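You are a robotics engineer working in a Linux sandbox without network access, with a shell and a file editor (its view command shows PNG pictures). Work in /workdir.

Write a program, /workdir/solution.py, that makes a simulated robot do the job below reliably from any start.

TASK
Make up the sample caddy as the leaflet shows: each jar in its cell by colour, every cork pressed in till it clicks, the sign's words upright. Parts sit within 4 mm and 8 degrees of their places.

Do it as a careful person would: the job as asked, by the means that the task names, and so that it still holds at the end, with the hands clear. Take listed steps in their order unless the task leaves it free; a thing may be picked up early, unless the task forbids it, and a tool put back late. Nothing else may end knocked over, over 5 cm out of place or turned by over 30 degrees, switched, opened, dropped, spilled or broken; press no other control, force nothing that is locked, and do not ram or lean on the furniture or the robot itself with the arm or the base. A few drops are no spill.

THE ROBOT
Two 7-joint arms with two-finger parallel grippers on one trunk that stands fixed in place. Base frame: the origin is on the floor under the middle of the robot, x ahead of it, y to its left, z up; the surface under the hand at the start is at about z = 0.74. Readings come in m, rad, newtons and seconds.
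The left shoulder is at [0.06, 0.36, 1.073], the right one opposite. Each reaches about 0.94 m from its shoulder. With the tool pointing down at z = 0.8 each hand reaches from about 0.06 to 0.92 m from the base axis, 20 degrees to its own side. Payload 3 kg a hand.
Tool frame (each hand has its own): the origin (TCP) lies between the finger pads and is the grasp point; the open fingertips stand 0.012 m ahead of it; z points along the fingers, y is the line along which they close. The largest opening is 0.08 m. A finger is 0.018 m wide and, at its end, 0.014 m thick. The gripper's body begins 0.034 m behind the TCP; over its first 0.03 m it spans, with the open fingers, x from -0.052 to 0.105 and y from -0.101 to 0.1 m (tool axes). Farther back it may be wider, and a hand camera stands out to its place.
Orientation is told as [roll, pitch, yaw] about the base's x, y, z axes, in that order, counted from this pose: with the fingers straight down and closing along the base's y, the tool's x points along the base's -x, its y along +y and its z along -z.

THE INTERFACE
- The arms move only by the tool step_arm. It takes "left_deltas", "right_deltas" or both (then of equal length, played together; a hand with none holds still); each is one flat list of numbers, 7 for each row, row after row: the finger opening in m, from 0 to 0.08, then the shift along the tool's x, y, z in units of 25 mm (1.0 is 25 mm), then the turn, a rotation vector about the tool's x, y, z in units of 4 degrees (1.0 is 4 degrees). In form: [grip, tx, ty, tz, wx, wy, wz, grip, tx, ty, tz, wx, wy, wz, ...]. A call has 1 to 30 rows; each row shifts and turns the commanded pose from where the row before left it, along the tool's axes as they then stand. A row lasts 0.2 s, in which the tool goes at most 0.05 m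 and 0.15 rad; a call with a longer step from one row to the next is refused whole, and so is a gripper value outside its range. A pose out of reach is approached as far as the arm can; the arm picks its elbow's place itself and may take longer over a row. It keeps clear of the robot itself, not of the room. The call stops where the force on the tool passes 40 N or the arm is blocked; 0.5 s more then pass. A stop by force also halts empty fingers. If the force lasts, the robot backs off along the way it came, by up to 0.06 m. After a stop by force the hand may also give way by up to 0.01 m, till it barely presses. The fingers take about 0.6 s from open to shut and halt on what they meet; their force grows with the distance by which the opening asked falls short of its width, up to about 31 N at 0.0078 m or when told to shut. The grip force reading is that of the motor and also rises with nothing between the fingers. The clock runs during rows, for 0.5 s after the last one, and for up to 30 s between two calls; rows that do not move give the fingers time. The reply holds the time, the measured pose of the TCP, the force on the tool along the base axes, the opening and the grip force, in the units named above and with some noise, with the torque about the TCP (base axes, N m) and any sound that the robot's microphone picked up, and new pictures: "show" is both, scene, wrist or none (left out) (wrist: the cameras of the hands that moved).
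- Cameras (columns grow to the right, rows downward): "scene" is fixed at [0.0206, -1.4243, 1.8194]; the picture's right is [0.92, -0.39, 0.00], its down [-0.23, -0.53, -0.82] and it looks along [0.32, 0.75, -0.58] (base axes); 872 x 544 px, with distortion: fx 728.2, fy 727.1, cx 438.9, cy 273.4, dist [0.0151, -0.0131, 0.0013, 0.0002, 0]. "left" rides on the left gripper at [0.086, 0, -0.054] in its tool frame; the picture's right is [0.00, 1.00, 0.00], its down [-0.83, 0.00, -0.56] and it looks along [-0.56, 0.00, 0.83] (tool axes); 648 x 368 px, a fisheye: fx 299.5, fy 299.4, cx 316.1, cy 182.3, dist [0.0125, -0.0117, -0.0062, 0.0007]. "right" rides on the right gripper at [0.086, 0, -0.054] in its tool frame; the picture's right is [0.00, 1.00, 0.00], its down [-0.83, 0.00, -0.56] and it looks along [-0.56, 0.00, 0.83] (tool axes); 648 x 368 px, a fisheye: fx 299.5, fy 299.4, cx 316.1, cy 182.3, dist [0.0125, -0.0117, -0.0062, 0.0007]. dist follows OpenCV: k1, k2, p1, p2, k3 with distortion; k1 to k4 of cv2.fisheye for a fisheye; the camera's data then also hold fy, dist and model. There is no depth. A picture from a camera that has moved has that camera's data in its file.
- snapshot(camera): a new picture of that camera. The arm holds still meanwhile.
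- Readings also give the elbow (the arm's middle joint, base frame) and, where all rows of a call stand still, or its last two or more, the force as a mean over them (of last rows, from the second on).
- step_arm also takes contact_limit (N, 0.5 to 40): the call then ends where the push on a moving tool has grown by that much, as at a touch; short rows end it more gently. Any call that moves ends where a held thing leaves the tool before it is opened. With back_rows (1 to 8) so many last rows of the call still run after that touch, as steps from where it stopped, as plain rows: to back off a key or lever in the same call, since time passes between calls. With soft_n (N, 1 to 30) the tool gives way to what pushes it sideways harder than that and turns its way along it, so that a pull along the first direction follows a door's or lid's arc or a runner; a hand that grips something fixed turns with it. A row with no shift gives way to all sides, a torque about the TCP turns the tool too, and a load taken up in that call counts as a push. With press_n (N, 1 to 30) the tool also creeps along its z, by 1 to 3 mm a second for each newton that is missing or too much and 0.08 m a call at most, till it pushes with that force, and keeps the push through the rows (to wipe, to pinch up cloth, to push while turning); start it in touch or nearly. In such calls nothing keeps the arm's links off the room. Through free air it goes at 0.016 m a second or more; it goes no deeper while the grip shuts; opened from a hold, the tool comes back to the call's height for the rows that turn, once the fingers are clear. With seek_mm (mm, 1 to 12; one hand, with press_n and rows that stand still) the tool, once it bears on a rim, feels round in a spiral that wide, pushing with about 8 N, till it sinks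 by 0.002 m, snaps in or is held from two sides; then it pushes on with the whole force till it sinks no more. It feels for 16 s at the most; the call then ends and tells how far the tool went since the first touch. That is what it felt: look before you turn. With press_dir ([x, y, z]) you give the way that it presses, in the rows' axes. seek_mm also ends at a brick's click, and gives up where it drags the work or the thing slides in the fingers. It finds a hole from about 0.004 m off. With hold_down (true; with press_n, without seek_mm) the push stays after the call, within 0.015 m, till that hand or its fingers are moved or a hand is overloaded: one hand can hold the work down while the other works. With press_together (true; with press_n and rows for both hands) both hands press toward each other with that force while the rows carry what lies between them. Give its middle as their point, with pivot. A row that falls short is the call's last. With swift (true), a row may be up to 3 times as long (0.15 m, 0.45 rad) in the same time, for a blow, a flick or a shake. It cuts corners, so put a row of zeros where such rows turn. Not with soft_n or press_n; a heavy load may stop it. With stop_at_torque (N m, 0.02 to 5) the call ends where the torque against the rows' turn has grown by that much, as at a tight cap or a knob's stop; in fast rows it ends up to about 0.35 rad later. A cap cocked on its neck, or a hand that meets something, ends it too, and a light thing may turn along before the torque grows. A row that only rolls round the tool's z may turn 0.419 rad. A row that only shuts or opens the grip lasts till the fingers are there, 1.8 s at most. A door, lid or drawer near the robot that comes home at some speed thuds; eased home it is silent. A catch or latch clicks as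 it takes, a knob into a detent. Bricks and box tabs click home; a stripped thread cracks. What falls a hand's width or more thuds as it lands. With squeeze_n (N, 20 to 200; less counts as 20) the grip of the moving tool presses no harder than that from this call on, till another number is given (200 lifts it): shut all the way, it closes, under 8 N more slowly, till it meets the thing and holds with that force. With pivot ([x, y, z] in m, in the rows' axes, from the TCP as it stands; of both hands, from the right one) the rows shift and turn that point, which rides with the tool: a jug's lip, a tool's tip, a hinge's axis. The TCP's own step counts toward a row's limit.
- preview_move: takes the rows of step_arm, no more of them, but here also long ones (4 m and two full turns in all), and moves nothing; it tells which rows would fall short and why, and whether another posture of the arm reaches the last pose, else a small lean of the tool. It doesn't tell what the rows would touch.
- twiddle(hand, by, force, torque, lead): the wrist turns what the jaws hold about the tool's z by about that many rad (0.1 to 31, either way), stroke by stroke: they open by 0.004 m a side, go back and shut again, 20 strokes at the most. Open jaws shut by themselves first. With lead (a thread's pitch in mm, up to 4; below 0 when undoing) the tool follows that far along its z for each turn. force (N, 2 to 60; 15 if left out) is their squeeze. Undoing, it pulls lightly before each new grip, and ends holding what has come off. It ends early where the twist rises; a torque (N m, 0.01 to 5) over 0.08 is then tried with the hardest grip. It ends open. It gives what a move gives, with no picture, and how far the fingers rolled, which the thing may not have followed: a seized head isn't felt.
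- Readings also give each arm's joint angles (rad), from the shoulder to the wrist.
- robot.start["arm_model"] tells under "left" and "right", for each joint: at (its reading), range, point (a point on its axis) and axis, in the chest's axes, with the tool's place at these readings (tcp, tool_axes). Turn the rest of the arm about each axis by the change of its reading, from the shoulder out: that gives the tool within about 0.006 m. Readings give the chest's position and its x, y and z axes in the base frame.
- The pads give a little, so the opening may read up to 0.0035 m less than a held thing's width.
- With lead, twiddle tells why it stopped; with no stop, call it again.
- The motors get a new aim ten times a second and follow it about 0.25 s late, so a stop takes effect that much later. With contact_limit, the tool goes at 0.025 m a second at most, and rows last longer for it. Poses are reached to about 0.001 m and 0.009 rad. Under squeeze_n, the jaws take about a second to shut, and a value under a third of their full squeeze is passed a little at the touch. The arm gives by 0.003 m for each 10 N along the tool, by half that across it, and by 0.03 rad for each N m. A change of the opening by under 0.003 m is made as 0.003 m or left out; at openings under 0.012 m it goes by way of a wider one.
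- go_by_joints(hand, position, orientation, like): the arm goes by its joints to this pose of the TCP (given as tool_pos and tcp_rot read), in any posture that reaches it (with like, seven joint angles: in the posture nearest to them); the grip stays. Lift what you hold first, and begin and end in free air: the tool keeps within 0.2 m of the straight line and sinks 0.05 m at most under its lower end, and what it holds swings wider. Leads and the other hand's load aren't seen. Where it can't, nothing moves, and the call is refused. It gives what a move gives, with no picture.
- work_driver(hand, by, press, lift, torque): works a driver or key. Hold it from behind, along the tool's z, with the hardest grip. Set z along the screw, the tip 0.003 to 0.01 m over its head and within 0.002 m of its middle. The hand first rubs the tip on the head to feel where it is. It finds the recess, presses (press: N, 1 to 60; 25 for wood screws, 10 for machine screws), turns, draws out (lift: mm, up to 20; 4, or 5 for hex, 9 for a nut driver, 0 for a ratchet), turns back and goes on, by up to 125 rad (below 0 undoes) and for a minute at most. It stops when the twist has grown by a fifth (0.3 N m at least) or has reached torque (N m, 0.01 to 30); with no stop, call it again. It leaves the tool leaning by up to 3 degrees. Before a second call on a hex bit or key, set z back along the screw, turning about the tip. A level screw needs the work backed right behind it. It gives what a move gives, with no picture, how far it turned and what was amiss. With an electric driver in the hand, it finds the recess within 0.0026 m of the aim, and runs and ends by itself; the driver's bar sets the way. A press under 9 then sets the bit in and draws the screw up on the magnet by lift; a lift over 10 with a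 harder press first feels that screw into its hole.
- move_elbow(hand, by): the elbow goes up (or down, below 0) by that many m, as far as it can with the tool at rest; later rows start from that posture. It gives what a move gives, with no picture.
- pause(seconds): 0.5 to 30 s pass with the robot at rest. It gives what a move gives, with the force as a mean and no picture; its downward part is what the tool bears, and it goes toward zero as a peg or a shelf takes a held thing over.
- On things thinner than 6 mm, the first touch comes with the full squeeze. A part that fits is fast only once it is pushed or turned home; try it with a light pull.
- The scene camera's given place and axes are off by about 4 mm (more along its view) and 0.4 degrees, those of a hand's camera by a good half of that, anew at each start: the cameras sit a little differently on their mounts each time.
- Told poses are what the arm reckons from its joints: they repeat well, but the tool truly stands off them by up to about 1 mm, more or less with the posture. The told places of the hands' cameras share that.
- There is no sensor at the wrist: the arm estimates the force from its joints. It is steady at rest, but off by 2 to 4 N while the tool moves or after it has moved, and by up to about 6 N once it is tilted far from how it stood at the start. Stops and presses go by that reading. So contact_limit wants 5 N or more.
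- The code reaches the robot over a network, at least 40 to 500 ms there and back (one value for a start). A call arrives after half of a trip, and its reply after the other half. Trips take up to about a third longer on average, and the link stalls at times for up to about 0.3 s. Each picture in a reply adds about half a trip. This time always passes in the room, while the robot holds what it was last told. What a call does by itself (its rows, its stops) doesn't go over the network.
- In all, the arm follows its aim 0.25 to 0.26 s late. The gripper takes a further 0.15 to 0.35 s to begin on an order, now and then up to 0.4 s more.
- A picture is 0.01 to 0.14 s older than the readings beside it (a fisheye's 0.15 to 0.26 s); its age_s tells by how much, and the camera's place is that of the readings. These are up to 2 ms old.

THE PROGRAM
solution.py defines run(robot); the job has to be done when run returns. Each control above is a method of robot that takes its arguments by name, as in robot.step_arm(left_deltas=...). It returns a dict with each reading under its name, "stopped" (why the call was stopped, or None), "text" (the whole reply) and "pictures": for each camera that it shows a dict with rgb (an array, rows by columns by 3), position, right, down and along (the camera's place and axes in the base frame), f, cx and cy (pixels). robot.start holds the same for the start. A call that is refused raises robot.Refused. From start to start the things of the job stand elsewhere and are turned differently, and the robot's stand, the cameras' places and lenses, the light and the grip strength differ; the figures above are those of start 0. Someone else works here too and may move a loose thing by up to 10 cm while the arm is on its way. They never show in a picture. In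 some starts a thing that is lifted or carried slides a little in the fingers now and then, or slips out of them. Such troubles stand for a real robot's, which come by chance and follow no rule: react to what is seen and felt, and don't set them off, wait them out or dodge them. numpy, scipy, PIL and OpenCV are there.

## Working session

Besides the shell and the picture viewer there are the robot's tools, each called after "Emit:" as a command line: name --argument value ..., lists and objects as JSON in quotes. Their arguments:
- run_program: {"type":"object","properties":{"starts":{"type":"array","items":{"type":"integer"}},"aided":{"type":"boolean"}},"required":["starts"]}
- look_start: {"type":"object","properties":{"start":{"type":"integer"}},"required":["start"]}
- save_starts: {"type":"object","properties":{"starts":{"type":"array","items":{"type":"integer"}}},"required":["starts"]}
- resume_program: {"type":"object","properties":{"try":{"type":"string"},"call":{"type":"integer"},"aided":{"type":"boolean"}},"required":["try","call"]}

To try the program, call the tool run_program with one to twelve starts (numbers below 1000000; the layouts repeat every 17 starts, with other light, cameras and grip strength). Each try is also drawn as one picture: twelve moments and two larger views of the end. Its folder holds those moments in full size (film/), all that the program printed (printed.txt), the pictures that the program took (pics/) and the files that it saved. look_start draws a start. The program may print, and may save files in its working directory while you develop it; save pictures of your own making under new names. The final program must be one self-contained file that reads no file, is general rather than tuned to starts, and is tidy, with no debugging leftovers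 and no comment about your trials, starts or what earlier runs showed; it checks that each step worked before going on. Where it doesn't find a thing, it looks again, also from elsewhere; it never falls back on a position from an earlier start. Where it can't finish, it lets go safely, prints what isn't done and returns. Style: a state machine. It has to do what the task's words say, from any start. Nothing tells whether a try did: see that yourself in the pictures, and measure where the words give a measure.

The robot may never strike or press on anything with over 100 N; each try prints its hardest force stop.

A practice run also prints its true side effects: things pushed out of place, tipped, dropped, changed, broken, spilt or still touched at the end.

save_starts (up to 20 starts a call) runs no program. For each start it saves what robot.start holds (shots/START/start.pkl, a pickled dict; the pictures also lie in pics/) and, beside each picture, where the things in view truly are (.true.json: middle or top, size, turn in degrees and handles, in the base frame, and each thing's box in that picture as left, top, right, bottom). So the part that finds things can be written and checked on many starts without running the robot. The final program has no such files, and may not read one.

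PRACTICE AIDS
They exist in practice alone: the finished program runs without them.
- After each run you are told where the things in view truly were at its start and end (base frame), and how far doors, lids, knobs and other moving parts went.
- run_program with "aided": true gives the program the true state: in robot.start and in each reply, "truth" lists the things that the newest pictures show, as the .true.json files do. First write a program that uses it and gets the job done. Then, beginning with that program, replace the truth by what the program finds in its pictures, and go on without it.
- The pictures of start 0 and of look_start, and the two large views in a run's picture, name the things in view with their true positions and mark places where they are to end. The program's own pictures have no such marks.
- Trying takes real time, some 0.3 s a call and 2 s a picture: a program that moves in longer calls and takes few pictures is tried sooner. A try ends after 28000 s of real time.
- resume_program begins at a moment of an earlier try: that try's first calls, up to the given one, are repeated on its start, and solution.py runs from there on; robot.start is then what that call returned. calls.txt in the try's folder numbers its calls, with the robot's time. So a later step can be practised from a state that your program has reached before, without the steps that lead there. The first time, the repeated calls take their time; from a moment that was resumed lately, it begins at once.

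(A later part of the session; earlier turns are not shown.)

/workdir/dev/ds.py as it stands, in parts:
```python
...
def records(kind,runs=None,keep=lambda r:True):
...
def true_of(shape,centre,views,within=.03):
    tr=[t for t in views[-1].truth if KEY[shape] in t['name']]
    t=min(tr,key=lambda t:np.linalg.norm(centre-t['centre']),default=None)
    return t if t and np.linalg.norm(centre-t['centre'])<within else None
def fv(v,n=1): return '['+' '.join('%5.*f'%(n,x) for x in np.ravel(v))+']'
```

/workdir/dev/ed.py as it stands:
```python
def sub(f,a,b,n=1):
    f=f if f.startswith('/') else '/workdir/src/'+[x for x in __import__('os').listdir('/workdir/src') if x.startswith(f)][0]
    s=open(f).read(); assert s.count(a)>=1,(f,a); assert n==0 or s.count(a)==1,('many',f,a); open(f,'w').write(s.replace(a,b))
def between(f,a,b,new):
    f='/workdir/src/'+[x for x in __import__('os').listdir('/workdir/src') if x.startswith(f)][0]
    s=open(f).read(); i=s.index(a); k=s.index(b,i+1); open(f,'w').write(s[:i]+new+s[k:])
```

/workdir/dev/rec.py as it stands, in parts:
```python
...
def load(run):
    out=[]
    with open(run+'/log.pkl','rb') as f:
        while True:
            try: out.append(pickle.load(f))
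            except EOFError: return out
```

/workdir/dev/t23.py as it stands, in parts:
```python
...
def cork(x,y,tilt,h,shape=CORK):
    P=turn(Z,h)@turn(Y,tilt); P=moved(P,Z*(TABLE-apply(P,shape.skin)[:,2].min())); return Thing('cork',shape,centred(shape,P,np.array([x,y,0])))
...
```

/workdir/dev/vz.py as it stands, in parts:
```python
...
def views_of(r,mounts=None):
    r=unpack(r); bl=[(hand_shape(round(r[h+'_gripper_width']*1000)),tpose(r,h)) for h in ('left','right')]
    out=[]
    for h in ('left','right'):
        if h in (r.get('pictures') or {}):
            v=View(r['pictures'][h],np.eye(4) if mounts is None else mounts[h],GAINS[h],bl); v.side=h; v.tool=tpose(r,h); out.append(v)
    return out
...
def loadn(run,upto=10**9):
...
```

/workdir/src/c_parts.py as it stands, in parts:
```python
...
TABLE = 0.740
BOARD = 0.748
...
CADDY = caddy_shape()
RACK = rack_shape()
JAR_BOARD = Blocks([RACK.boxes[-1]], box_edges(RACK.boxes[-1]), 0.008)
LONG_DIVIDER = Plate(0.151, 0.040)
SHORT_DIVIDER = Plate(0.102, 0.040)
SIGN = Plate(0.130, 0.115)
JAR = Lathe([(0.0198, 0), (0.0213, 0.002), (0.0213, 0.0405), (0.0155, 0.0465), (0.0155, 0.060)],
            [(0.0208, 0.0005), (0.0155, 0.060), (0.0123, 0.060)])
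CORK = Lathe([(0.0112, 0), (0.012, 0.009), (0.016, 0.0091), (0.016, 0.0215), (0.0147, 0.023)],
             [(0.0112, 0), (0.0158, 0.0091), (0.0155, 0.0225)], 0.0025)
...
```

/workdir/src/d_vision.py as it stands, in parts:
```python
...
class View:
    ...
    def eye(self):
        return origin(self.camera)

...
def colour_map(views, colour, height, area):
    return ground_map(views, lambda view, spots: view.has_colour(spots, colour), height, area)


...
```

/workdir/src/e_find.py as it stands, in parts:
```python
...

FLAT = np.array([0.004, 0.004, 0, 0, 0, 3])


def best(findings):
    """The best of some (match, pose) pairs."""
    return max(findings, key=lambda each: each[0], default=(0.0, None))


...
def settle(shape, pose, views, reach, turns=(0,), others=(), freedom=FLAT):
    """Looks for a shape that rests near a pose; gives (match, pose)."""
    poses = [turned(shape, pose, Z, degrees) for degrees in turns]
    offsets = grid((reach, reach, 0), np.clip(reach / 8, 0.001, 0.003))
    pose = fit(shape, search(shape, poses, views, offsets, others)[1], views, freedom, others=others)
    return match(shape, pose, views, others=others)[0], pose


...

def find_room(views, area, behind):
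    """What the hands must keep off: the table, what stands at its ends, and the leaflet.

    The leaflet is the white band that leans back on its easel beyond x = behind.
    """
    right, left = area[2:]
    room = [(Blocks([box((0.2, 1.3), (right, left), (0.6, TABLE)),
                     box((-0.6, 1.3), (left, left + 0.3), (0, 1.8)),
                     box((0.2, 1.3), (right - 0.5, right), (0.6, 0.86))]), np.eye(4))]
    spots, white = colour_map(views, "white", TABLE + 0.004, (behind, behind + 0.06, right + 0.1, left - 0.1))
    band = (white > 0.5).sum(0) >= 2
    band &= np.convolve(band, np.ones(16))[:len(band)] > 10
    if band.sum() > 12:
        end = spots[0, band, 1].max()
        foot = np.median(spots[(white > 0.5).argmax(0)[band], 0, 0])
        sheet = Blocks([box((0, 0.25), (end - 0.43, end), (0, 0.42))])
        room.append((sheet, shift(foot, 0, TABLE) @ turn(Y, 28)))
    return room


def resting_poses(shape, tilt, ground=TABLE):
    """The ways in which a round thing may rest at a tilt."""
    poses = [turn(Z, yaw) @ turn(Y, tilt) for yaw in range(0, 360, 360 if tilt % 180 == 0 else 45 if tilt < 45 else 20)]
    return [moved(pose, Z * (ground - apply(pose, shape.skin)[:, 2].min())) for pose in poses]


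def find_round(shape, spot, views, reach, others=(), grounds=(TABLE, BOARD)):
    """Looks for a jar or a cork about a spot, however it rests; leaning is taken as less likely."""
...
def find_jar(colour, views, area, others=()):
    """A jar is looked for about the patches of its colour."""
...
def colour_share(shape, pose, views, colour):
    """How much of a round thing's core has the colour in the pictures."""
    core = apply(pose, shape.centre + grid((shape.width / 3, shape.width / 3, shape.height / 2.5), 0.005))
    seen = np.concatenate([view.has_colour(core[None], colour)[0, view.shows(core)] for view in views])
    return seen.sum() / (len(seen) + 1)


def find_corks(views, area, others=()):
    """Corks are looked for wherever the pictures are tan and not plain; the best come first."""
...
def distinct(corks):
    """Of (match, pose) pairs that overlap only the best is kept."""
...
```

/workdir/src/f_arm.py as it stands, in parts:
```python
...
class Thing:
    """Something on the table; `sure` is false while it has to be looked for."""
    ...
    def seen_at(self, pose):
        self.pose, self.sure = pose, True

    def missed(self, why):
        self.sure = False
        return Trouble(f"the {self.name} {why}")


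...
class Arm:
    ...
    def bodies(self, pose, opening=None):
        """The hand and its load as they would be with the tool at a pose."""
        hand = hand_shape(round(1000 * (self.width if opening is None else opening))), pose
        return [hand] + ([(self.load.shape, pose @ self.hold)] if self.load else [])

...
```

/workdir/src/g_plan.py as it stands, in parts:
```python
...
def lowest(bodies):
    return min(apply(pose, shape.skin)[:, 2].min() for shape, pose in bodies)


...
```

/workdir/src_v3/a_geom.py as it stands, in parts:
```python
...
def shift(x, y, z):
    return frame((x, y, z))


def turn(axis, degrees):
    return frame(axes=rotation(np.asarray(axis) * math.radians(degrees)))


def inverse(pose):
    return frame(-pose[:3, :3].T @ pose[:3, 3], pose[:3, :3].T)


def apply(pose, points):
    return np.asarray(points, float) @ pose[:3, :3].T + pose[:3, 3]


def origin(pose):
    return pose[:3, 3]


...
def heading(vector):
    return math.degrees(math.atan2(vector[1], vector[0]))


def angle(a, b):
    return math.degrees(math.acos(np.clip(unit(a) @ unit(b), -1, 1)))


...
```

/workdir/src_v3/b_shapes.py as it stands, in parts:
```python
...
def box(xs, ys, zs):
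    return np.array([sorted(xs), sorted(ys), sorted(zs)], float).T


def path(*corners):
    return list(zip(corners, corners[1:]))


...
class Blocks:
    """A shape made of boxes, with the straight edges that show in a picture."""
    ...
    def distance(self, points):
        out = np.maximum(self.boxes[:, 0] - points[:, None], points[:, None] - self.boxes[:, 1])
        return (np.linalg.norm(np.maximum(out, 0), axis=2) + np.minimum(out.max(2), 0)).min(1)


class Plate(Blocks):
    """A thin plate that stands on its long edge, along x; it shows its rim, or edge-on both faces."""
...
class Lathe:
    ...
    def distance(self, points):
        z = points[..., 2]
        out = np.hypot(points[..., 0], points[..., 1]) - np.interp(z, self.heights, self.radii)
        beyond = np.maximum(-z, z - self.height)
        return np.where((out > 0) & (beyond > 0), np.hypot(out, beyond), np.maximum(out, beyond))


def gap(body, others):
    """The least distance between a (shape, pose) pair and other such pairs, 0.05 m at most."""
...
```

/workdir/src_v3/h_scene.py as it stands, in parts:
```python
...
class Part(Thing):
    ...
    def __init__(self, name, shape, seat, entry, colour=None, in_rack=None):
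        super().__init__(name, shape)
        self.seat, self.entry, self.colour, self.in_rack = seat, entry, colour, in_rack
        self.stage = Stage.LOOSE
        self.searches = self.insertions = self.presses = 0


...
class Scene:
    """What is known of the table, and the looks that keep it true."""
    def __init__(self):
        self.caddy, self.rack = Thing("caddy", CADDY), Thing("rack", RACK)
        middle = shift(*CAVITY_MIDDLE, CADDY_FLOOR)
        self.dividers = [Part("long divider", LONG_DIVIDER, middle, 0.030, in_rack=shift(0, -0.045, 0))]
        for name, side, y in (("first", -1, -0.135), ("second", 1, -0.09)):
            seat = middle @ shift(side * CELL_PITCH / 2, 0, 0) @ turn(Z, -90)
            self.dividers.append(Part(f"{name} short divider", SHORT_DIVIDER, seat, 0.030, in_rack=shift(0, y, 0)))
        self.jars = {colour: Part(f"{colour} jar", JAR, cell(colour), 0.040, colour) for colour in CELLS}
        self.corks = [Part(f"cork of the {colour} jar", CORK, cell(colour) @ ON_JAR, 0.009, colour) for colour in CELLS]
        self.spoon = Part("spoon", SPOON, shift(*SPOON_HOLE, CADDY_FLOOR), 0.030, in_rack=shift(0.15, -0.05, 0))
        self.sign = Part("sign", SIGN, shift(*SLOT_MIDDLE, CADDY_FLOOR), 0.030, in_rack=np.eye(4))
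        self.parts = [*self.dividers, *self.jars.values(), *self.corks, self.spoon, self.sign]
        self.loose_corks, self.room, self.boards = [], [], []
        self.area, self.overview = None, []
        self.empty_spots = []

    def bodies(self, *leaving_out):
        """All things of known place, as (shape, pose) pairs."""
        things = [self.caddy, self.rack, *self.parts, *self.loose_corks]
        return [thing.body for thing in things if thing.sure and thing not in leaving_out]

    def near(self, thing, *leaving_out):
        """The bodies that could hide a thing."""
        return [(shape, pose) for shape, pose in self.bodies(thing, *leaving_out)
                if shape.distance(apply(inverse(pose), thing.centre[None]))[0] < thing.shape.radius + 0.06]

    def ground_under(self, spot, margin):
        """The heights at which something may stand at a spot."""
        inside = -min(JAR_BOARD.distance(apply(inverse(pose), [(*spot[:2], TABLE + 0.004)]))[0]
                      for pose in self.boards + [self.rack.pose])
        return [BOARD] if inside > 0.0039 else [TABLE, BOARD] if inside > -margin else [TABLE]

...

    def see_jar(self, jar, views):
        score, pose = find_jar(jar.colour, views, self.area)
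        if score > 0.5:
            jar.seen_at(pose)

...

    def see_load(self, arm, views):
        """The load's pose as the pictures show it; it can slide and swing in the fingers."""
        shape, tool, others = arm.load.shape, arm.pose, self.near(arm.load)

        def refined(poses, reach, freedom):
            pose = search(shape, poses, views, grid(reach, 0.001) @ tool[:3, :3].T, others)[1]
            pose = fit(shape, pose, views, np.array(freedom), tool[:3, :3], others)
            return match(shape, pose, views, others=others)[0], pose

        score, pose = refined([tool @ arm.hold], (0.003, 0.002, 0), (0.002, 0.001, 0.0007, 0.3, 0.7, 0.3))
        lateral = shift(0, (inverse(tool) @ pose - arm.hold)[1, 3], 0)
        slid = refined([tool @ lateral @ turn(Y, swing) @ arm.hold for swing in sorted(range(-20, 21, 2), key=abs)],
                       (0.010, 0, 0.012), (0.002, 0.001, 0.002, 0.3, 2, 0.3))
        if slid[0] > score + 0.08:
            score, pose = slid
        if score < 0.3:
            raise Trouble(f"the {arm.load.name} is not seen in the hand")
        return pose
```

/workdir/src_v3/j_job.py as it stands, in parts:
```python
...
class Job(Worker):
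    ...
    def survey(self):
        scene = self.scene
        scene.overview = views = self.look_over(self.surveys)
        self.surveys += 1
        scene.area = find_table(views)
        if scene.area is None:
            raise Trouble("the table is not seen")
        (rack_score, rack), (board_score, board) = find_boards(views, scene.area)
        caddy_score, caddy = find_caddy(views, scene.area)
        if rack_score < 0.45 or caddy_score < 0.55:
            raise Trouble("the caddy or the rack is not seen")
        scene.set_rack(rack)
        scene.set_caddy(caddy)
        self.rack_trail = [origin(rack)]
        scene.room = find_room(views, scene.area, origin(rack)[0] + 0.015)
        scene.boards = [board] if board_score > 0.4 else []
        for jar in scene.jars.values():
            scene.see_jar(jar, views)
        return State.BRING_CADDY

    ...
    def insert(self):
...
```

```bash
cd /workdir; cat dev/kin.py dev/kin_stubs.py dev/rec.py dev/t12.py dev/dump.py
```

```text
"""dev: recorded survey, then a perfect kinematic robot with blind perception; catches planning errors"""
import sys,os; sys.path.insert(0,'/workdir/dev'); os.environ['OPENBLAS_NUM_THREADS']='1'
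import numpy as np, copy
from scipy.spatial.transform import Rotation as R
from rec import load,unpack
class Kin:
    class Refused(Exception): pass
    def __init__(s,run,upto,g):
        s.L=load(run)[:upto+1]; s.start=unpack(s.L[0][2]); s.n=0; s.upto=upto; s.g=g; s.shut={'left':0,'right':0}; s.r=None; s.rows=0; s.was={}
    def pose(s,h): return s.g['frame'](s.r[h+'_tool_pos'],R.from_euler('xyz',s.r[h+'_tcp_rot']).as_matrix()@np.diag([-1.,1,-1]))
    def pic(s,h):
        p=dict(s.start['pictures'][h]); c=s.pose(h)@s.cit[h]
        p.update(position=c[:3,3],right=c[:3,0],down=c[:3,1],along=c[:3,2]); return p
    def snapshot(s,camera): return {'pictures':{camera:s.pic(camera)}}
    def go_by_joints(s,hand,position,orientation,like):
        r=s.r=dict(s.r); s.n+=1; r['text']=''; r['stopped']=None; r[hand+'_joint angles']=like; r['time_s']+=1.5; return r
    def step_arm(s,**k):
        s.n+=1
        if s.n<=s.upto:
            s.r=unpack(s.L[s.n][2]); s.cit={a.side:a.camera_in_tool for a in s.g['_J'][0].rig.arms}; return s.r
        r=s.r=dict(s.r); r['truth']=[]; r['text']=''; r['stopped']=None; r['pictures']={}
        for a in s.g['_J'][0].rig.arms:
            h=a.side
            if h+'_deltas' not in k: continue
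            P=a.aim; q=a.joints; rows=np.reshape(k[h+'_deltas'],(-1,7)); assert len(rows)<=30
            for w in rows:
                assert np.linalg.norm(w[1:4])<=2.0001 and np.linalg.norm(w[4:])*np.radians(4)<=.15, w
                P=P@s.g['frame'](w[1:4]*.025,R.from_rotvec(np.radians(w[4:]*4)).as_matrix())
                q=a.chain.solve(P,q); st=a.chain.strain([P],[q],s.g['_J'][0].scene.room or [s.g['_J'][0].rig.other(a).hand])
                if st>.6: s.g['log']('  !! UNREACH',h,P[:3,3].round(3),round(st,2),q.round(2))
            r[h+'_joint angles']=list(q)
            r[h+'_tool_pos']=list(P[:3,3]); r[h+'_tcp_rot']=list(R.from_matrix(P[:3,:3]@np.diag([-1.,1,-1])).as_euler('xyz'))
            r[h+'_gripper_width']=w[0] if w[0]>0 else s.shut[h]
            if w[0]>0 and s.was.get(h)==0: s.shut[h]=0
            s.was[h]=w[0]
            if 'show' in k: r['pictures'][h]=s.pic(h)
        r['time_s']+=len(rows)*.2+1
        if 'press_n' in k: r['text']='heard: snap'
        return r
def kin(run,upto=4,logfile='/tmp/kin.txt',extra=None):
    g={'__name__':'sol'}; src='/workdir/solution.py'; exec(compile(open(src).read(),src,'exec'),g)
    rb=Kin(run,upto,g); J=g['Job']
    exec(open('/workdir/dev/kin_stubs.py').read(),g|{'rb':rb,'g':g})
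    if extra: extra(g)
    g['run'](rb,logfile); return g
if __name__=='__main__':
    for run in sys.argv[1:]:
        f='/tmp/kin_%s.txt'%run; g=kin('/workdir/runs/'+run,logfile=f)
        L=open(f).read().splitlines(); print(run,L[-1],'unreach',sum('UNREACH' in l for l in L),'standups',sum('== stand_up' in l for l in L),'swivels',sum(' swivel ' in l for l in L),'makeway',sum('== make_way' in l for l in L),'done',sum('== check' in l for l in L),'troubles',sum('TROUBLE' in l for l in L))
for n in ('see_caddy','see_rack','see_load'): setattr(Scene,n,lambda *a,**k: None)
def _sr(s,t,v):
    if angle(t.pose[:3,2],Z)<10: t.pose=shift(*t.centre[:2],s.ground_under(t.centre,0)[0]); return True
Scene.see_round=_sr
def _blind(name,val):
    f=g[name]
    g[name]=lambda shape,pose,views,*a,**k: f(shape,pose,views,*a,**k) if rb.n<=rb.upto or _S==[0] else val(pose)
_blind('settle',lambda p:(1,p)); _blind('fit',lambda p:p); _blind('match',lambda p:[1]); _blind('search',lambda p:(1,p[len(p)//2]))
g['fit_mount']=lambda shape,pose,views:(np.eye(4),pose)
_c=Job.close_on
def _close(j,arm,thing,grasp,widths,*a,**k):
    rb.shut[arm.side]=0.03 if thing.shape in (JAR,CORK) else np.mean(widths); return _c(j,arm,thing,grasp,widths,*a,**k)
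Job.close_on=_close
_fc=g['find_corks']; _S=[]; _V=[]; _R=[]
_sv=Job.survey
def _survey(j):
    r=_sv(j); _V.append(j.scene.overview); _R.append([t.body for t in [j.scene.rack,j.scene.caddy,j.scene.sign,*j.scene.dividers]]); return r
Job.survey=_survey
def _corks(views,area,others=()):
    if not _S:
        _S.append(0); _S[0]=_fc(_V[0],area,others+_R[0]); _S.append(g['_J'][0].scene.rack.pose)
    sc=g['_J'][0].scene; out=[]
    for s,p in _S[0]:
        if any(np.linalg.norm(origin(p)-t)<.02 for t in _T): continue
        if origin(p)[2]>.746 and p[2,2]>.9 and gap((CORK,p),[_R[0][0]])<.003: p=sc.rack.pose@inverse(_R[0][0][1])@p
        out.append((s,p))
    return out
_T=[]
def _tr(j,arm,thing):
    p=origin(thing.pose); r=_tr0(j,arm,thing); _T.append(p); return r
_tr0=Job.take_round; Job.take_round=_tr
g['find_corks']=_corks
_t=Job.tamp
Job.tamp=lambda *a: _t(*a)*0
"""dev only: records replies so that a run can be replayed offline"""
import pickle, time, cv2, numpy as np
def pack(r):
    r=dict(r)
    if r.get('pictures'):
        r['pictures']={k:{**v,'rgb':cv2.imencode('.png',np.asarray(v['rgb']),[cv2.IMWRITE_PNG_COMPRESSION,1])[1]} for k,v in r['pictures'].items()}
    return r
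def unpack(r):
    r=dict(r)
    if r.get('pictures'):
        r['pictures']={k:{**v,'rgb':cv2.imdecode(v['rgb'],1)} for k,v in r['pictures'].items()}
    return r
class Rec:
    def __init__(s,robot,resume=None):
        s._old=[]; start=robot.start
        if resume:
            s._old=[l for l in load(resume[0]) if 'refused' not in l[2]][:resume[1]+1]; start=unpack(s._old[0][2])
        s._r=robot; s.start=start; s.Refused=robot.Refused; s._f=open('log.pkl','wb'); s.n=0; s.last=start; s.diverged=[]
        pickle.dump(('start',{},pack(start),time.time()),s._f); s._f.flush()
    def __getattr__(s,name):
        f=getattr(s._r,name)
        def call(**kw):
            if s.n+1<len(s._old):
                s.n+=1; l=s._old[s.n]; pickle.dump(l,s._f); s._old[s.n]=None
                for k,v in kw.items():
                    if k.endswith('deltas') and (len(v)!=len(l[1].get(k,[])) or np.abs(np.subtract(v,l[1][k])).max()>.02): s.diverged.append(s.n); print('diverged',s.n) if len(s.diverged)<3 else 0
                s.last=unpack(l[2]); return s.last
            try: r=f(**kw)
            except s.Refused as e:
                pickle.dump((name,kw,{'refused':str(e)},time.time()),s._f); s._f.flush(); raise
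            s.n+=1; s.last=r
            pickle.dump((name,kw,pack(r),time.time()),s._f); s._f.flush()
            return r
        return call
def load(run):
    out=[]
    with open(run+'/log.pkl','rb') as f:
        while True:
            try: out.append(pickle.load(f))
            except EOFError: return out
exec(open('/workdir/dev/ds.py').read())
def new(r):
    shape,tool,others,views=r.shape,r.tool,r.others,r.views
    def refined(poses,offsets,freedom):
        pose=search(shape,poses,views,offsets,others)[1]
        pose=fit(shape,pose,views,np.array(freedom),tool[:3,:3],others)
        return match(shape,pose,views,others=others)[0],pose
    ax=tool[:3,:3]
    free_x=.002 if shape in (JAR,LONG_DIVIDER) else .0002
    a=refined([tool@r.hold],grid((.003 if free_x>.001 else 0,.002,0),.001)@ax.T,(free_x,.001,.0005,.3,.3,.3))
    lat=moved(tool,(origin(a[1])-origin(tool@r.hold))@ax[:,1]*ax[:,1])
    slides=np.outer(np.arange(-1,16)*.001,-Z)
    b=refined([lat@r.hold],slides,(.0002,.001,.001,.3,.3,.3))
    c=refined([lat@turn(Y,s)@r.hold for s in sorted(range(-24,25,2),key=abs)],np.outer(np.arange(-6,12)*.001,-Z),(.0002,.001,.001,.3,1,.3))
    return a,b,c
seen=set()
for r in records('see_load',keep=lambda r:r['shape']==sys.argv[1]):
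    if (r.run,r.name,r.tries,len(r.views)) in seen: continue
    seen.add((r.run,r.name,r.tries,len(r.views)))
    c=lambda P:apply(P,r.shape.centre); P0=r.tool@r.hold; t=true_of(r.shape,c(P0),r.views)
    T=lambda v:r.tool[:3,:3].T@v*1000
    sw=lambda P:np.degrees(rotation_vector((inverse(P0)@P)[:3,:3]))@(P0[:3,:3].T@r.tool[:3,1])
    print(r.tag.ljust(8),len(r.views),r.tries,'true',fv(T(t['centre']-c(P0)),0) if t else ' '*19,t['tilt'] if t else ' ',*['| %.2f %s %3.0f'%(s,fv(T(c(P)-c(P0))),sw(P)) for s,P in new(r)])
"""replays a recorded run with its own archived program and dumps the inputs of the vision calls"""
import sys,os,pickle; sys.path.insert(0,'/workdir/dev'); os.environ['OPENBLAS_NUM_THREADS']='1'
import numpy as np
from rec import unpack
class Stop(BaseException): pass
class Replay:
    class Refused(Exception): pass
    def __init__(s,run,cap):
        s.f=open(run+'/log.pkl','rb'); s.n=0; s.cap=cap; s.raw=pickle.load(s.f)[2]; s.start=unpack(s.raw); s.bad=0
    def __getattr__(s,name):
        def call(**kw):
            try: l=pickle.load(s.f)
            except EOFError: raise Stop
            if 'refused' in l[2]: raise s.Refused(l[2]['refused'])
            s.n+=1
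            if s.n>s.cap: raise Stop
            if l[0]!=name: print('DIVERGED',s.n); raise Stop
            s.raw=l[2]; return unpack(l[2])
        return call
def dump(run,cap=520):
    d='/workdir/runs/'+run; g={'__name__':'sol'}; exec(compile(open(d+'/solution.py').read(),'sol','exec'),g)
    rb=Replay(d,cap); out=[]; pics={}
    names={id(g[k]):k for k in ('CADDY','RACK','JAR_BOARD','LONG_DIVIDER','SHORT_DIVIDER','SIGN','JAR','CORK','SPOON')}
    def B(bs): return [(names.get(id(s)) or s.boxes,p) for s,p in bs]
    v0=g['Rig'].view
    def view(rig,arm):
        v=v0(rig,arm); v.key=(rb.n,arm.side); v.pic=rb.raw['pictures'][arm.side]; v.truth=rb.raw.get('truth'); return v
    g['Rig'].view=view
    def V(vs):
        for v in vs: pics[v.key]=v.pic
        return [dict(key=v.key,camera=v.camera.copy(),blockers=B(v.blockers),truth=v.truth) for v in vs]
    def state(sc): return dict(bodies=B(sc.bodies()),room=B(sc.room),area=sc.area,boards=list(sc.boards),rack=sc.rack.pose,caddy=sc.caddy.pose)
    def wrap(name,f):
        o=getattr(g['Scene'],name)
        def w(sc,*a,**k):
            rec=dict(kind=name,run=run,n=rb.n,**state(sc),**f(sc,*a)); out.append(rec)
            return o(sc,*a,**k)
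        setattr(g['Scene'],name,w)
    wrap('see_load',lambda sc,arm,views: dict(name=arm.load.name,shape=names[id(arm.load.shape)],tool=arm.pose,hold=arm.hold,views=V(views),others=B(sc.near(arm.load)),tries=arm.load.insertions,width=arm.width))
    wrap('see_round',lambda sc,t,views: dict(name=t.name,shape=names[id(t.shape)],pose=t.pose,views=V(views),others=B(sc.near(t)),colour=getattr(t,'colour',None)))
    wrap('see_jar',lambda sc,t,views: dict(name=t.name,colour=t.colour,views=V(views)))
    wrap('see_corks',lambda sc,views: dict(views=V(views)))
    try: g['run'](rb,'/tmp/dump_%s.txt'%run)
    except Stop: pass
    for s in ('left','right'): pics[0,s]=pickle.load(open(d+'/log.pkl','rb'))[2]['pictures'][s]
    pickle.dump((out,pics),open('/workdir/data/%s.pkl'%run,'wb')); print(run,rb.n,len(out),len(pics))
if __name__=='__main__':
    os.makedirs('/workdir/data',exist_ok=True)
    for r in sys.argv[1:]: dump(r)
```

View /workdir/start0/pics/000_scene.png

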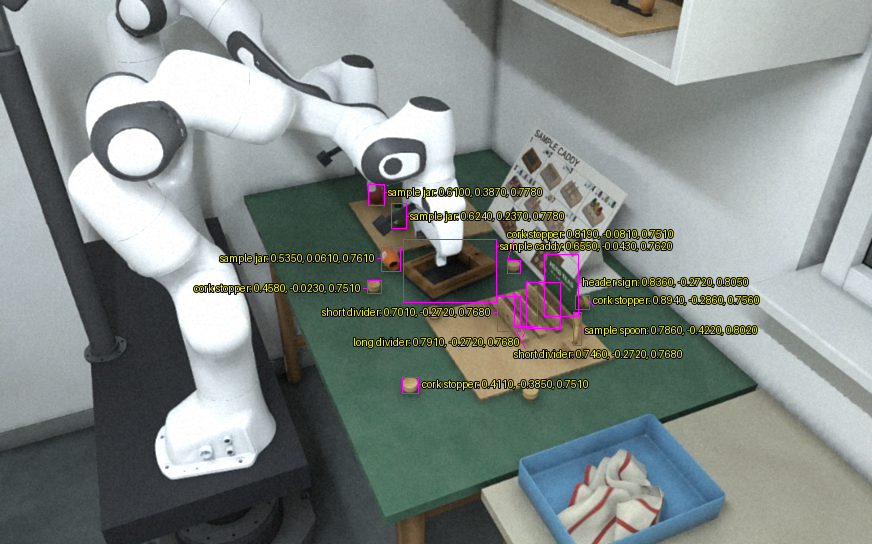

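```bash
cd /workdir; cat dev/why.py; cat dev/lay.py; cat dev/sumlog.py; ls runs | tail -30; ls runs/014_start42 | head -20; cat runs/014_start42/printed.txt | head
```

```text
exec(open('/workdir/dev/vz.py').read())
class R0:
    Refused=Exception
    def __init__(s,st): s.start=st
def setup(run):
    L=loadn(run,5); j=Job(R0(unpack(L[0][2]))); V=[v for l in L[1:5] for v in views_of(l[2])]
    j.look_over=lambda m:V; j.survey(); sc=j.scene
    for p in [*sc.dividers,sc.sign]: p.in_rack=None; p.sure=False
    sc.set_caddy(shift(.41,.02,TABLE)@turn(Z,-90))
    return j
def why(j,arm,thing):
    obs=j.fixtures(thing); names=['room','sheet']+['board']*len(j.scene.boards)+[t.name for t in [j.scene.caddy,j.scene.rack,*j.scene.parts] if t.sure]
    res=collections.Counter()
    for g in round_grips(thing.shape,thing.pose):
        G=thing.pose@g; lean=round(angle(G[:3,2],-Z))
        if not arm.reaches(G,backed(G),moved(G,.04*Z)): res[lean,'reach' if arm.wrist_turn(G)<148 else 'wrist']+=1; continue
        h=arm.bodies(G,opening_for(thing.shape,g))[0]
        gs=[min(gap(arm.bodies(backed(G,b),opening_for(thing.shape,g))[0],[o]) for b in (0,.02,.05)) for o in obs]
        if min(gs)<.002: res[lean,names[int(np.argmin(gs))]]+=1; continue
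        res[lean,'OK' if arm.fits(G,obs) else 'fits']+=1
    print(sorted(k+(v,) for k,v in res.items() if k[1] not in('reach','wrist')))
if __name__=='__main__':
    j=setup('014_start44'); print(j.scene.room[1][1][:3,3],j.scene.room[1][0].boxes); t=Thing('cork',CORK,shift(.926,-.236,.74)); why(j,j.right,t)
    j.scene.set_rack(moved(j.scene.rack.pose,-.06*X)); why(j,j.right,t)
    j=setup('014_start34'); print(j.scene.room[1][1][:3,3],j.scene.room[1][0].boxes); t=Thing('cork',CORK,shift(.8825,-.2845,.7565)@turn(Y,93)); why(j,j.right,t)
    j.scene.set_rack(moved(j.scene.rack.pose,-.06*X-.12*Y)); why(j,j.right,t)
import json,glob,numpy as np,cv2,sys
sys.path.insert(0,'/workdir')
from mont import mont
def truth(s):
    out={}
    for c in ('scene','left','right'):
        d=json.load(open(f'/workdir/shots/{s}/pics/000_{c}.true.json'))
        for t in (d if isinstance(d,list) else d.get('things',d)): out[(t['name'],tuple(t['centre']))]=t
    return list(out.values())
if __name__=='__main__':
  ims=[]
  for s in range(17):
    im=np.full((300,480,3),255,np.uint8)
    P=lambda x,y:(int((0.65-y)*400-20),int((1.05-x)*400))
    for x in np.arange(.4,1.01,.1): cv2.line(im,P(x,.7),P(x,-.7),(230,230,230))
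    for y in np.arange(-.5,.61,.1): cv2.line(im,P(.3,y),P(1.1,y),(230,230,230) if abs(y)>.01 else (150,150,150))
    j=0
    for t in truth(s):
        c=t['centre']; n=t['name']; a=np.radians(t['yaw'])
        if 'jar' in n:
            col=[(0,160,0),(0,220,220),(0,0,220),(160,0,160),(0,140,255),(220,80,0)][j%6]; j+=1
            cv2.circle(im,P(*c[:2]),9,col,-1 if t['tilt']<5 else 2)
        elif 'cork' in n: cv2.circle(im,P(*c[:2]),6,(60,110,160),-1 if t['tilt']<5 else 1); 
        else:
            u=np.array([np.cos(a),np.sin(a)])*t['size'][0]/2; v=np.array([-np.sin(a),np.cos(a)])*t['size'][1]/2
            q=[np.array(c[:2])+i*u+k*v for i,k in ((1,1),(1,-1),(-1,-1),(-1,1))]
            cv2.polylines(im,[np.array([P(*p) for p in q])],True,(0,0,0),1)
            if 'caddy' in n: cv2.circle(im,P(*(np.array(c[:2])+u*.82)),2,(0,0,255),-1)
        if t['tilt']>5: cv2.putText(im,str(t['tilt']),P(c[0],c[1]-.025),0,.35,(0,0,255))
    cv2.putText(im,str(s),(5,290),0,.7,(0,0,0),2); cv2.rectangle(im,(0,0),(479,299),(0,0,0))
    ims.append(im)
  mont(ims,'/workdir/v/a.png',4,0.95,['']*17)
import sys,re,collections
def summ(d,maxn=40):
    L=open(d+'/log.txt').read().split('\n'); out=[]; cur=''
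    cnt=collections.Counter()
    for l in L:
        m=re.match(r'\[\s*(\d+)\s+([\d.]+) c\d+\] (.*)',l)
        if not m:
            if l.strip(): out.append(l[:150])
            continue
        n,t,s=m.groups()
        if s.startswith('== '):
            cur=s[3:]
            if cur.split()[0] in('stand_up','make_way','find','give_up'): key=cur; 
            else: continue
        elif s.startswith('TROUBLE'): key='! '+cur.replace('cork of the','c').replace(' jar','').replace('divider','div')+': '+s[8:70]
        else: continue
        key=key.replace('cork of the','c').replace(' jar','')
        cnt[key]+=1
        if cnt[key]==1: out.append((n,key))
    print('###',d[5:],L[-2][:20])
    print('; '.join(o if isinstance(o,str) else '%s %s%s'%(o[0],o[1],' x%d'%cnt[o[1]] if cnt[o[1]]>1 else '') for o in out[:maxn]))
for d in sys.argv[1:]: summ(d)
007_start27
008_start2
008_start3
009_start3
010_start3
011_start0
011_start11
011_start13
011_start16
011_start2
011_start4
011_start5
011_start9
012_start2
013_start1
013_start16
013_start2
013_start3
014_start34
014_start35
014_start38
014_start40
014_start41
014_start42
014_start44
014_start45
014_start46
014_start47
014_start48
014_start49
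calls.txt
film
film.png
log.pkl
log.txt
pics
printed.txt
solution.py
```

```bash
cd /workdir; cat > /tmp/e1.py <<'EOF'
import sys; sys.path.insert(0,'/workdir/dev')
from ed import *
sub('c_','''LONG_DIVIDER = Plate(''','''LEAFLET = Blocks([box((0, 0.25), (-0.42, 0), (0, 0.42))],
                 path((0, 0, 0.3), (0, 0, 0), (0, -0.42, 0), (0, -0.42, 0.3)), 0.008)
LONG_DIVIDER = Plate(''')
between('e_','def find_room(','def resting_poses','''def room_shape(area):
    """What the hands must keep off: the table and what stands at its ends."""
    right, left = area[2:]
    return Blocks([box((0.2, 1.3), (right, left), (0.6, TABLE)),
                   box((-0.6, 1.3), (left, left + 0.3), (0, 1.8)),
                   box((0.2, 1.3), (right - 0.5, right), (0.6, 0.86))])


def find_leaflet(views, area, behind, others):
    """The leaflet leans back on its easel; its foot is the white band beyond x = behind."""
    spots, white = colour_map(views, "white", TABLE + 0.004, (behind, behind + 0.06, area[2] + 0.1, area[3] - 0.1))
    band = (white > 0.5).sum(0) >= 2
    band &= np.convolve(band, np.ones(16))[:len(band)] > 10
    if band.sum() < 12:
        return 0.0, None
    foot = np.median(spots[(white > 0.5).argmax(0)[band], 0, 0])
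    corner = shift(foot, spots[0, band, 1].max(), TABLE)
    return settle(LEAFLET, corner @ turn(Y, 28), views, 0.024, others=others)


''')
EOF
python3 /tmp/e1.py; cat > dev/t27.py <<'EOF'
exec(open('/workdir/dev/ds.py').read())
D=pickle.load(open('/workdir/dev/layouts.pkl','rb'))
for k in range(17):
    if k not in D: print(k,'missing'); continue
    L=loadn(D[k]['run'],4); V=[v for l in L[1:5] for v in views_of(l[2])]; rk=D[k]['rack']; oth=[(RACK,rk),(SIGN,rk)]
    t0=time.time(); s,P=find_leaflet(V,D[k]['area'],origin(rk)[0]+.015,oth)
    print(k,D[k]['run'],round(s,2),origin(P)-origin(rk)-[0,.42,0],round(heading(P[:,0]),1),'%.1fs'%(time.time()-t0))
EOF
python3 dev/t27.py
```

```text
0 014_start34 0.92 [ 0.0292  0.0283 -0.008 ] -0.1 0.1s
1 014_start35 0.67 [ 0.0397  0.042  -0.008 ] 0.6 0.1s
2 013_start2 0.84 [ 0.0301  0.0319 -0.008 ] -0.0 0.1s
3 013_start3 0.81 [ 0.0262  0.0285 -0.008 ] -0.0 0.1s
4 014_start38 0.79 [ 0.0323  0.03   -0.008 ] -0.2 0.1s
5 011_start5 0.84 [ 0.0274  0.0298 -0.008 ] -0.0 0.1s
6 014_start40 0.78 [ 0.0281  0.0322 -0.008 ] 0.3 0.2s
7 014_start41 0.85 [ 0.0337  0.0327 -0.008 ] -0.4 0.1s
8 014_start42 0.77 [ 0.0303  0.0258 -0.008 ] -0.2 0.1s
9 011_start9 0.81 [ 0.0348  0.0379 -0.008 ] -0.4 0.1s
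10 014_start44 0.87 [ 0.028  0.034 -0.008] -0.1 0.2s
11 014_start45 0.82 [ 0.034  0.037 -0.008] -0.7 0.1s
12 014_start46 0.83 [ 0.0271  0.0292 -0.008 ] -0.1 0.1s
13 014_start47 0.76 [ 0.0304  0.0304 -0.008 ] 0.8 0.1s
14 014_start48 0.8 [ 0.0299  0.0406 -0.008 ] -0.3 0.1s
15 014_start49 0.8 [ 0.0328  0.0305 -0.008 ] -0.0 0.1s
16 013_start16 0.79 [ 0.0334  0.0231 -0.008 ] 0.2 0.1s
```

```bash
cd /workdir; cat > /tmp/e2.py <<'EOF'
import sys; sys.path.insert(0,'/workdir/dev')
from ed import *
# ---- scene
sub('h_','''        self.caddy, self.rack = Thing("caddy", CADDY), Thing("rack", RACK)
''','''        self.caddy, self.rack, self.leaflet = Thing("caddy", CADDY), Thing("rack", RACK), Thing("leaflet", LEAFLET)
''')
sub('h_','[self.caddy, self.rack, *self.parts,','[self.caddy, self.rack, self.leaflet, *self.parts,')
sub('h_','self.searches = self.insertions = self.presses = 0','self.searches = self.set_downs = self.insertions = self.presses = 0')
between('h_','    def see_jar(','    def see_load(','''    def see_leaflet(self, views):
        others = self.near(self.leaflet)
        if self.leaflet.sure:
            score, pose = settle(LEAFLET, self.leaflet.pose, views, 0.012, others=others)
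        else:
            score, pose = find_leaflet(views, self.area, origin(self.rack.pose)[0] + 0.015, others)
        if score > 0.5:
            self.leaflet.seen_at(pose)

    def see_jar(self, jar, views):
        score, pose = find_jar(jar.colour, views, self.area)
        if score > ROUND_MATCH:
            jar.seen_at(pose)

    def see_corks(self, views):
        """Adds the corks that the pictures show to the loose ones; one is doubted where a hand has found none."""
        def doubted(score, pose):
            return score - 0.08 * sum(np.linalg.norm(apply(pose, CORK.centre) - spot) < 0.02 for spot in self.empty_spots)

        found = distinct((doubted(*cork), cork[1]) for cork in find_corks(views, self.area, self.bodies()))
        self.loose_corks += [Thing("cork", CORK, pose) for score, pose in found if score > ROUND_MATCH]

    def see_round(self, thing, views):
        """Measures a loose jar or cork; tells whether it stands plainly upright."""
        shape, others, foot = thing.shape, self.near(thing), lowest([thing.body])
        grounds = self.ground_under(thing.centre, 0.03) + [foot] * bool(foot > BOARD + 0.004)
        score, pose = find_round(shape, thing.centre, views, 0.016, others, grounds)
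        if (score < ROUND_MATCH or gap((shape, pose), others) < -0.006
                or colour_share(shape, pose, views, thing.colour if shape is JAR else "tan") < 0.2):
            self.empty_spots.append(thing.centre)
            raise thing.missed("is not where it was")
        centre = apply(pose, shape.centre)
        standing = best(settle(shape, shift(*centre[:2], height), views, 0.006, others=others)
                        for height in self.ground_under(centre, 0.008))
        upright = angle(pose[:3, 2], Z) < 12 and standing[0] > score - 0.06
        thing.seen_at(standing[1] if upright else pose)
        return upright

''')
sub('h_','''    def near(self, thing, *leaving_out):
        """The bodies that could hide a thing."""
        return [(shape, pose) for shape, pose in self.bodies(thing, *leaving_out)
                if shape.distance(apply(inverse(pose), thing.centre[None]))[0] < thing.shape.radius + 0.06]
''','''    def near(self, thing):
        """The bodies that could hide a thing."""
        return [(shape, pose) for shape, pose in self.bodies(thing)
                if shape.distance(apply(inverse(pose), thing.centre[None]))[0] < thing.shape.radius + 0.06]
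''')
sub('h_','''        others = self.near(self.leaflet)
        if self.leaflet.sure:''','''        others = self.bodies(self.leaflet)
        if self.leaflet.sure:''')
sub('e_','FLAT = np.array([0.004, 0.004, 0, 0, 0, 3])\n','FLAT = np.array([0.004, 0.004, 0, 0, 0, 3])\nROUND_MATCH = 0.48\n')
sub('j_','''        scene.room = find_room(views, scene.area, origin(rack)[0] + 0.015)
''','''        scene.room = [(room_shape(scene.area), np.eye(4))]
        scene.see_leaflet(views)
''')
EOF
python3 /tmp/e2.py; grep -n "near(" src/*.py; cat > dev/t28.py <<'EOF'
exec(open('/workdir/dev/ds.py').read())
seen=set()
for r in records('see_round'):
    c=apply(r.pose,r.shape.centre); key=(r.run,r.name,tuple((c*100).round()),len(r.views))
    if key in seen: continue
    seen.add(key)
    sc=Scene(); sc.boards=r.boards; sc.rack.pose=r.rack; sc.near=lambda t:r.others
    t=Thing(r.name,r.shape,r.pose); t.colour=r.colour; t0=time.time()
    try: up=sc.see_round(t,r.views)
    except Trouble: up='MISS'
    tr=true_of(r.shape,t.centre,r.views); e=(t.centre-tr['centre'])*1000 if tr else None
    bad=up=='MISS' or (tr and (np.linalg.norm(e[:2])>2.5 or abs(angle(t.pose[:3,2],Z)-tr['tilt'])>8))
    if bad or not up: print(r.tag,r.name[:14],len(r.views),up,'tilt %.0f'%angle(t.pose[:3,2],Z),(fv(e),tr['tilt']) if tr else fv(c,3),'BAD' if bad else '','%.1fs'%(time.time()-t0),flush=True)
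print(len(seen))
EOF
time python3 dev/t28.py
```

```text
src/h_scene.py:50:    def near(self, thing):
src/h_scene.py:74:        score, pose = settle(CADDY, self.caddy.pose, views, 0.008, (-2, 0, 2), self.near(self.caddy))
src/h_scene.py:80:        score, pose = settle(RACK, self.rack.pose, views, 0.012, (-3, 0, 3), self.near(self.rack))
src/h_scene.py:109:        shape, others, foot = thing.shape, self.near(thing), lowest([thing.body])
src/h_scene.py:125:        shape, tool, others = arm.load.shape, arm.pose, self.near(arm.load)
src/i_worker.py:106:        others = self.scene.near(caddy)
src/j_job.py:322:            score, pose = settle(part.shape, part.pose, views, 0.004, others=scene.near(part))
34:157 orange jar 1 False tilt 88 ('[ -0.8  -1.3   1.3]', 90)  0.1s
34:158 orange jar 2 False tilt 90 ('[ -0.8  -0.7   0.8]', 90)  0.2s
34:305 cork 2 False tilt 93 ('[ -0.4   0.1   0.4]', 94)  0.3s
34:318 cork 2 False tilt 93 ('[  0.2   0.4  -0.8]', 94)  0.2s
34:335 cork 2 MISS tilt 96 [0.684 -0.429 0.755] BAD 0.2s
34:362 cork 2 False tilt 93 ('[ -0.1   0.2   0.2]', 94)  0.2s
34:372 cork 2 MISS tilt 94 [0.727 -0.346 0.756] BAD 0.2s
34:382 cork 2 MISS tilt 93 [0.640 -0.358 0.757] BAD 0.2s
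34:416 cork 2 False tilt 93 ('[ -0.5  -0.1   0.9]', 94)  0.2s
35:193 cork of the re 1 MISS tilt 4 [0.655 0.042 0.753] BAD 0.1s
35:243 cork of the gr 1 False tilt 59 ('[ -0.1   0.2  -1.3]', 94) BAD 0.2s
35:244 cork of the gr 2 False tilt 94 ('[  0.6  -0.9   0.3]', 94)  0.4s
35:245 cork of the gr 2 False tilt 94 ('[  0.5  -0.6  -0.7]', 94)  0.4s
35:272 cork of the bl 1 False tilt 92 [0.554 0.010 0.756]  0.1s
35:273 cork of the bl 2 False tilt 93 [0.555 0.011 0.756]  0.3s
35:346 cork 2 False tilt 93 [0.555 0.010 0.756]  0.3s
35:358 cork of the pu 1 False tilt 92 [0.555 0.011 0.756]  0.1s
35:359 cork of the pu 2 False tilt 94 [0.555 0.010 0.756]  0.2s
35:368 cork of the pu 1 False tilt 93 [0.410 -0.265 0.755]  0.1s
35:369 cork of the pu 2 False tilt 92 [0.407 -0.263 0.757]  0.2s
35:388 cork of the pu 1 False tilt 93 [0.410 -0.265 0.755]  0.1s
35:389 cork of the pu 2 False tilt 93 [0.413 -0.262 0.754]  0.2s
35:398 cork of the pu 1 False tilt 92 [0.410 -0.265 0.755]  0.1s
35:429 cork of the pu 1 False tilt 93 [0.409 -0.265 0.755]  0.1s
35:504 cork of the pu 2 False tilt 92 [0.402 -0.263 0.756]  0.2s
38:118 red jar 1 False tilt 89 ('[  0.6   1.4  -0.1]', 90)  0.1s
38:119 red jar 2 False tilt 90 ('[  0.4   0.5  -0.6]', 90)  0.2s
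38:131 red jar 1 False tilt 89 ('[  1.0  -0.0   0.8]', 90)  0.1s
38:133 red jar 2 False tilt 89 ('[  1.1  -0.1   0.6]', 90)  0.2s
40:171 yellow jar 1 False tilt 91 ('[ -0.7  -1.2  -0.4]', 90)  0.1s
40:175 yellow jar 1 False tilt 91 ('[ -0.5  -0.8  -0.8]', 90)  0.1s
40:187 yellow jar 1 False tilt 91 ('[ -0.7  -0.6  -0.5]', 90)  0.1s
40:236 orange jar 1 MISS tilt 2 [0.664 0.240 0.777] BAD 0.1s
41:356 cork 2 False tilt 94 [0.948 -0.434 0.754]  0.2s
41:363 cork 2 False tilt 93 [0.945 -0.433 0.758]  0.2s
41:370 cork 2 MISS tilt 95 [0.698 -0.308 0.755] BAD 0.2s
41:404 cork 2 False tilt 92 [0.941 -0.431 0.763]  0.2s
42:298 cork of the pu 1 False tilt 95 [0.849 -0.401 0.756]  0.2s
42:299 cork of the pu 2 False tilt 95 [0.848 -0.401 0.755]  0.4s
42:308 cork of the pu 1 False tilt 95 [0.450 -0.270 0.756]  0.1s
42:309 cork of the pu 2 False tilt 94 [0.458 -0.271 0.755]  0.2s
44:137 green jar 1 False tilt 22 ('[ -0.6   1.2  -0.6]', 22)  0.2s
44:138 green jar 2 False tilt 22 ('[ -1.0   1.4  -0.1]', 22)  0.3s
44:327 cork 2 False tilt 65 ('[ -0.5  -1.7  -0.2]', 63)  0.5s
44:328 cork of the or 1 False tilt 60 ('[ -0.2  -2.5   0.3]', 63)  0.3s
44:329 cork of the or 2 False tilt 63 ('[ -1.2  -2.6   1.2]', 63) BAD 0.5s
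45:187 red jar 1 False tilt 20 ('[  0.6   0.9  -0.2]', 20)  0.2s
45:188 red jar 2 False tilt 19 ('[  0.6   0.8  -0.3]', 20)  0.3s
45:255 orange jar 1 False tilt 89 ('[ -0.4   1.5   0.7]', 90)  0.1s
45:318 orange jar 1 False tilt 88 ('[ -0.1   0.8   0.3]', 90)  0.1s
46:272 cork of the gr 1 MISS tilt 2 [0.718 -0.351 0.759] BAD 0.1s
47:144 green jar 1 False tilt 0 ('[ -0.2   0.2   0.8]', 0)  0.1s
47:145 green jar 2 False tilt 0 ('[  0.3  -0.2  -0.6]', 0)  0.3s
48:389 cork of the or 1 MISS tilt 1 [0.411 -0.279 0.753] BAD 0.1s
49:205 cork of the re 2 True tilt 0 ('[ -1.8  -2.2   0.5]', 0) BAD 0.2s
49:291 cork of the or 1 True tilt 0 ('[ -2.3  -1.2   0.5]', 0) BAD 0.1s
49:308 cork of the pu 1 False tilt 92 ('[ -1.7  -1.1   0.8]', 94)  0.2s
49:309 cork of the pu 2 False tilt 92 ('[ -1.7  -1.1   0.4]', 94)  0.4s
49:318 cork of the pu 1 False tilt 93 ('[ -1.7  -1.5  -0.6]', 94)  0.1s
49:319 cork of the pu 2 False tilt 93 ('[ -1.5  -0.6   0.2]', 94)  0.3s
49:329 cork of the pu 2 False tilt 93 ('[ -2.4  -1.1   0.7]', 94) BAD 0.2s
49:339 cork of the pu 2 False tilt 93 ('[ -2.3  -0.4  -0.1]', 94)  0.2s
49:348 cork of the pu 2 False tilt 93 ('[ -2.4  -0.5  -0.6]', 94)  0.2s
49:358 cork of the pu 1 False tilt 92 ('[ -2.3  -1.4  -0.5]', 94) BAD 0.1s
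49:372 cork of the pu 1 False tilt 93 ('[ -2.5  -1.9  -0.9]', 94) BAD 0.1s
49:382 cork of the pu 1 False tilt 93 ('[ -2.5  -2.3  -1.0]', 94) BAD 0.1s
49:408 cork of the pu 1 False tilt 92 ('[ -2.0  -2.3  -0.8]', 94) BAD 0.1s
49:423 cork of the pu 1 False tilt 92 ('[ -1.9  -2.3  -0.8]', 94) BAD 0.1s
49:501 cork of the pu 1 False tilt 92 ('[ -2.2  -1.6  -0.4]', 94) BAD 0.1s
222
real	0m39.118s
user	0m38.581s
sys	0m0.479s
```

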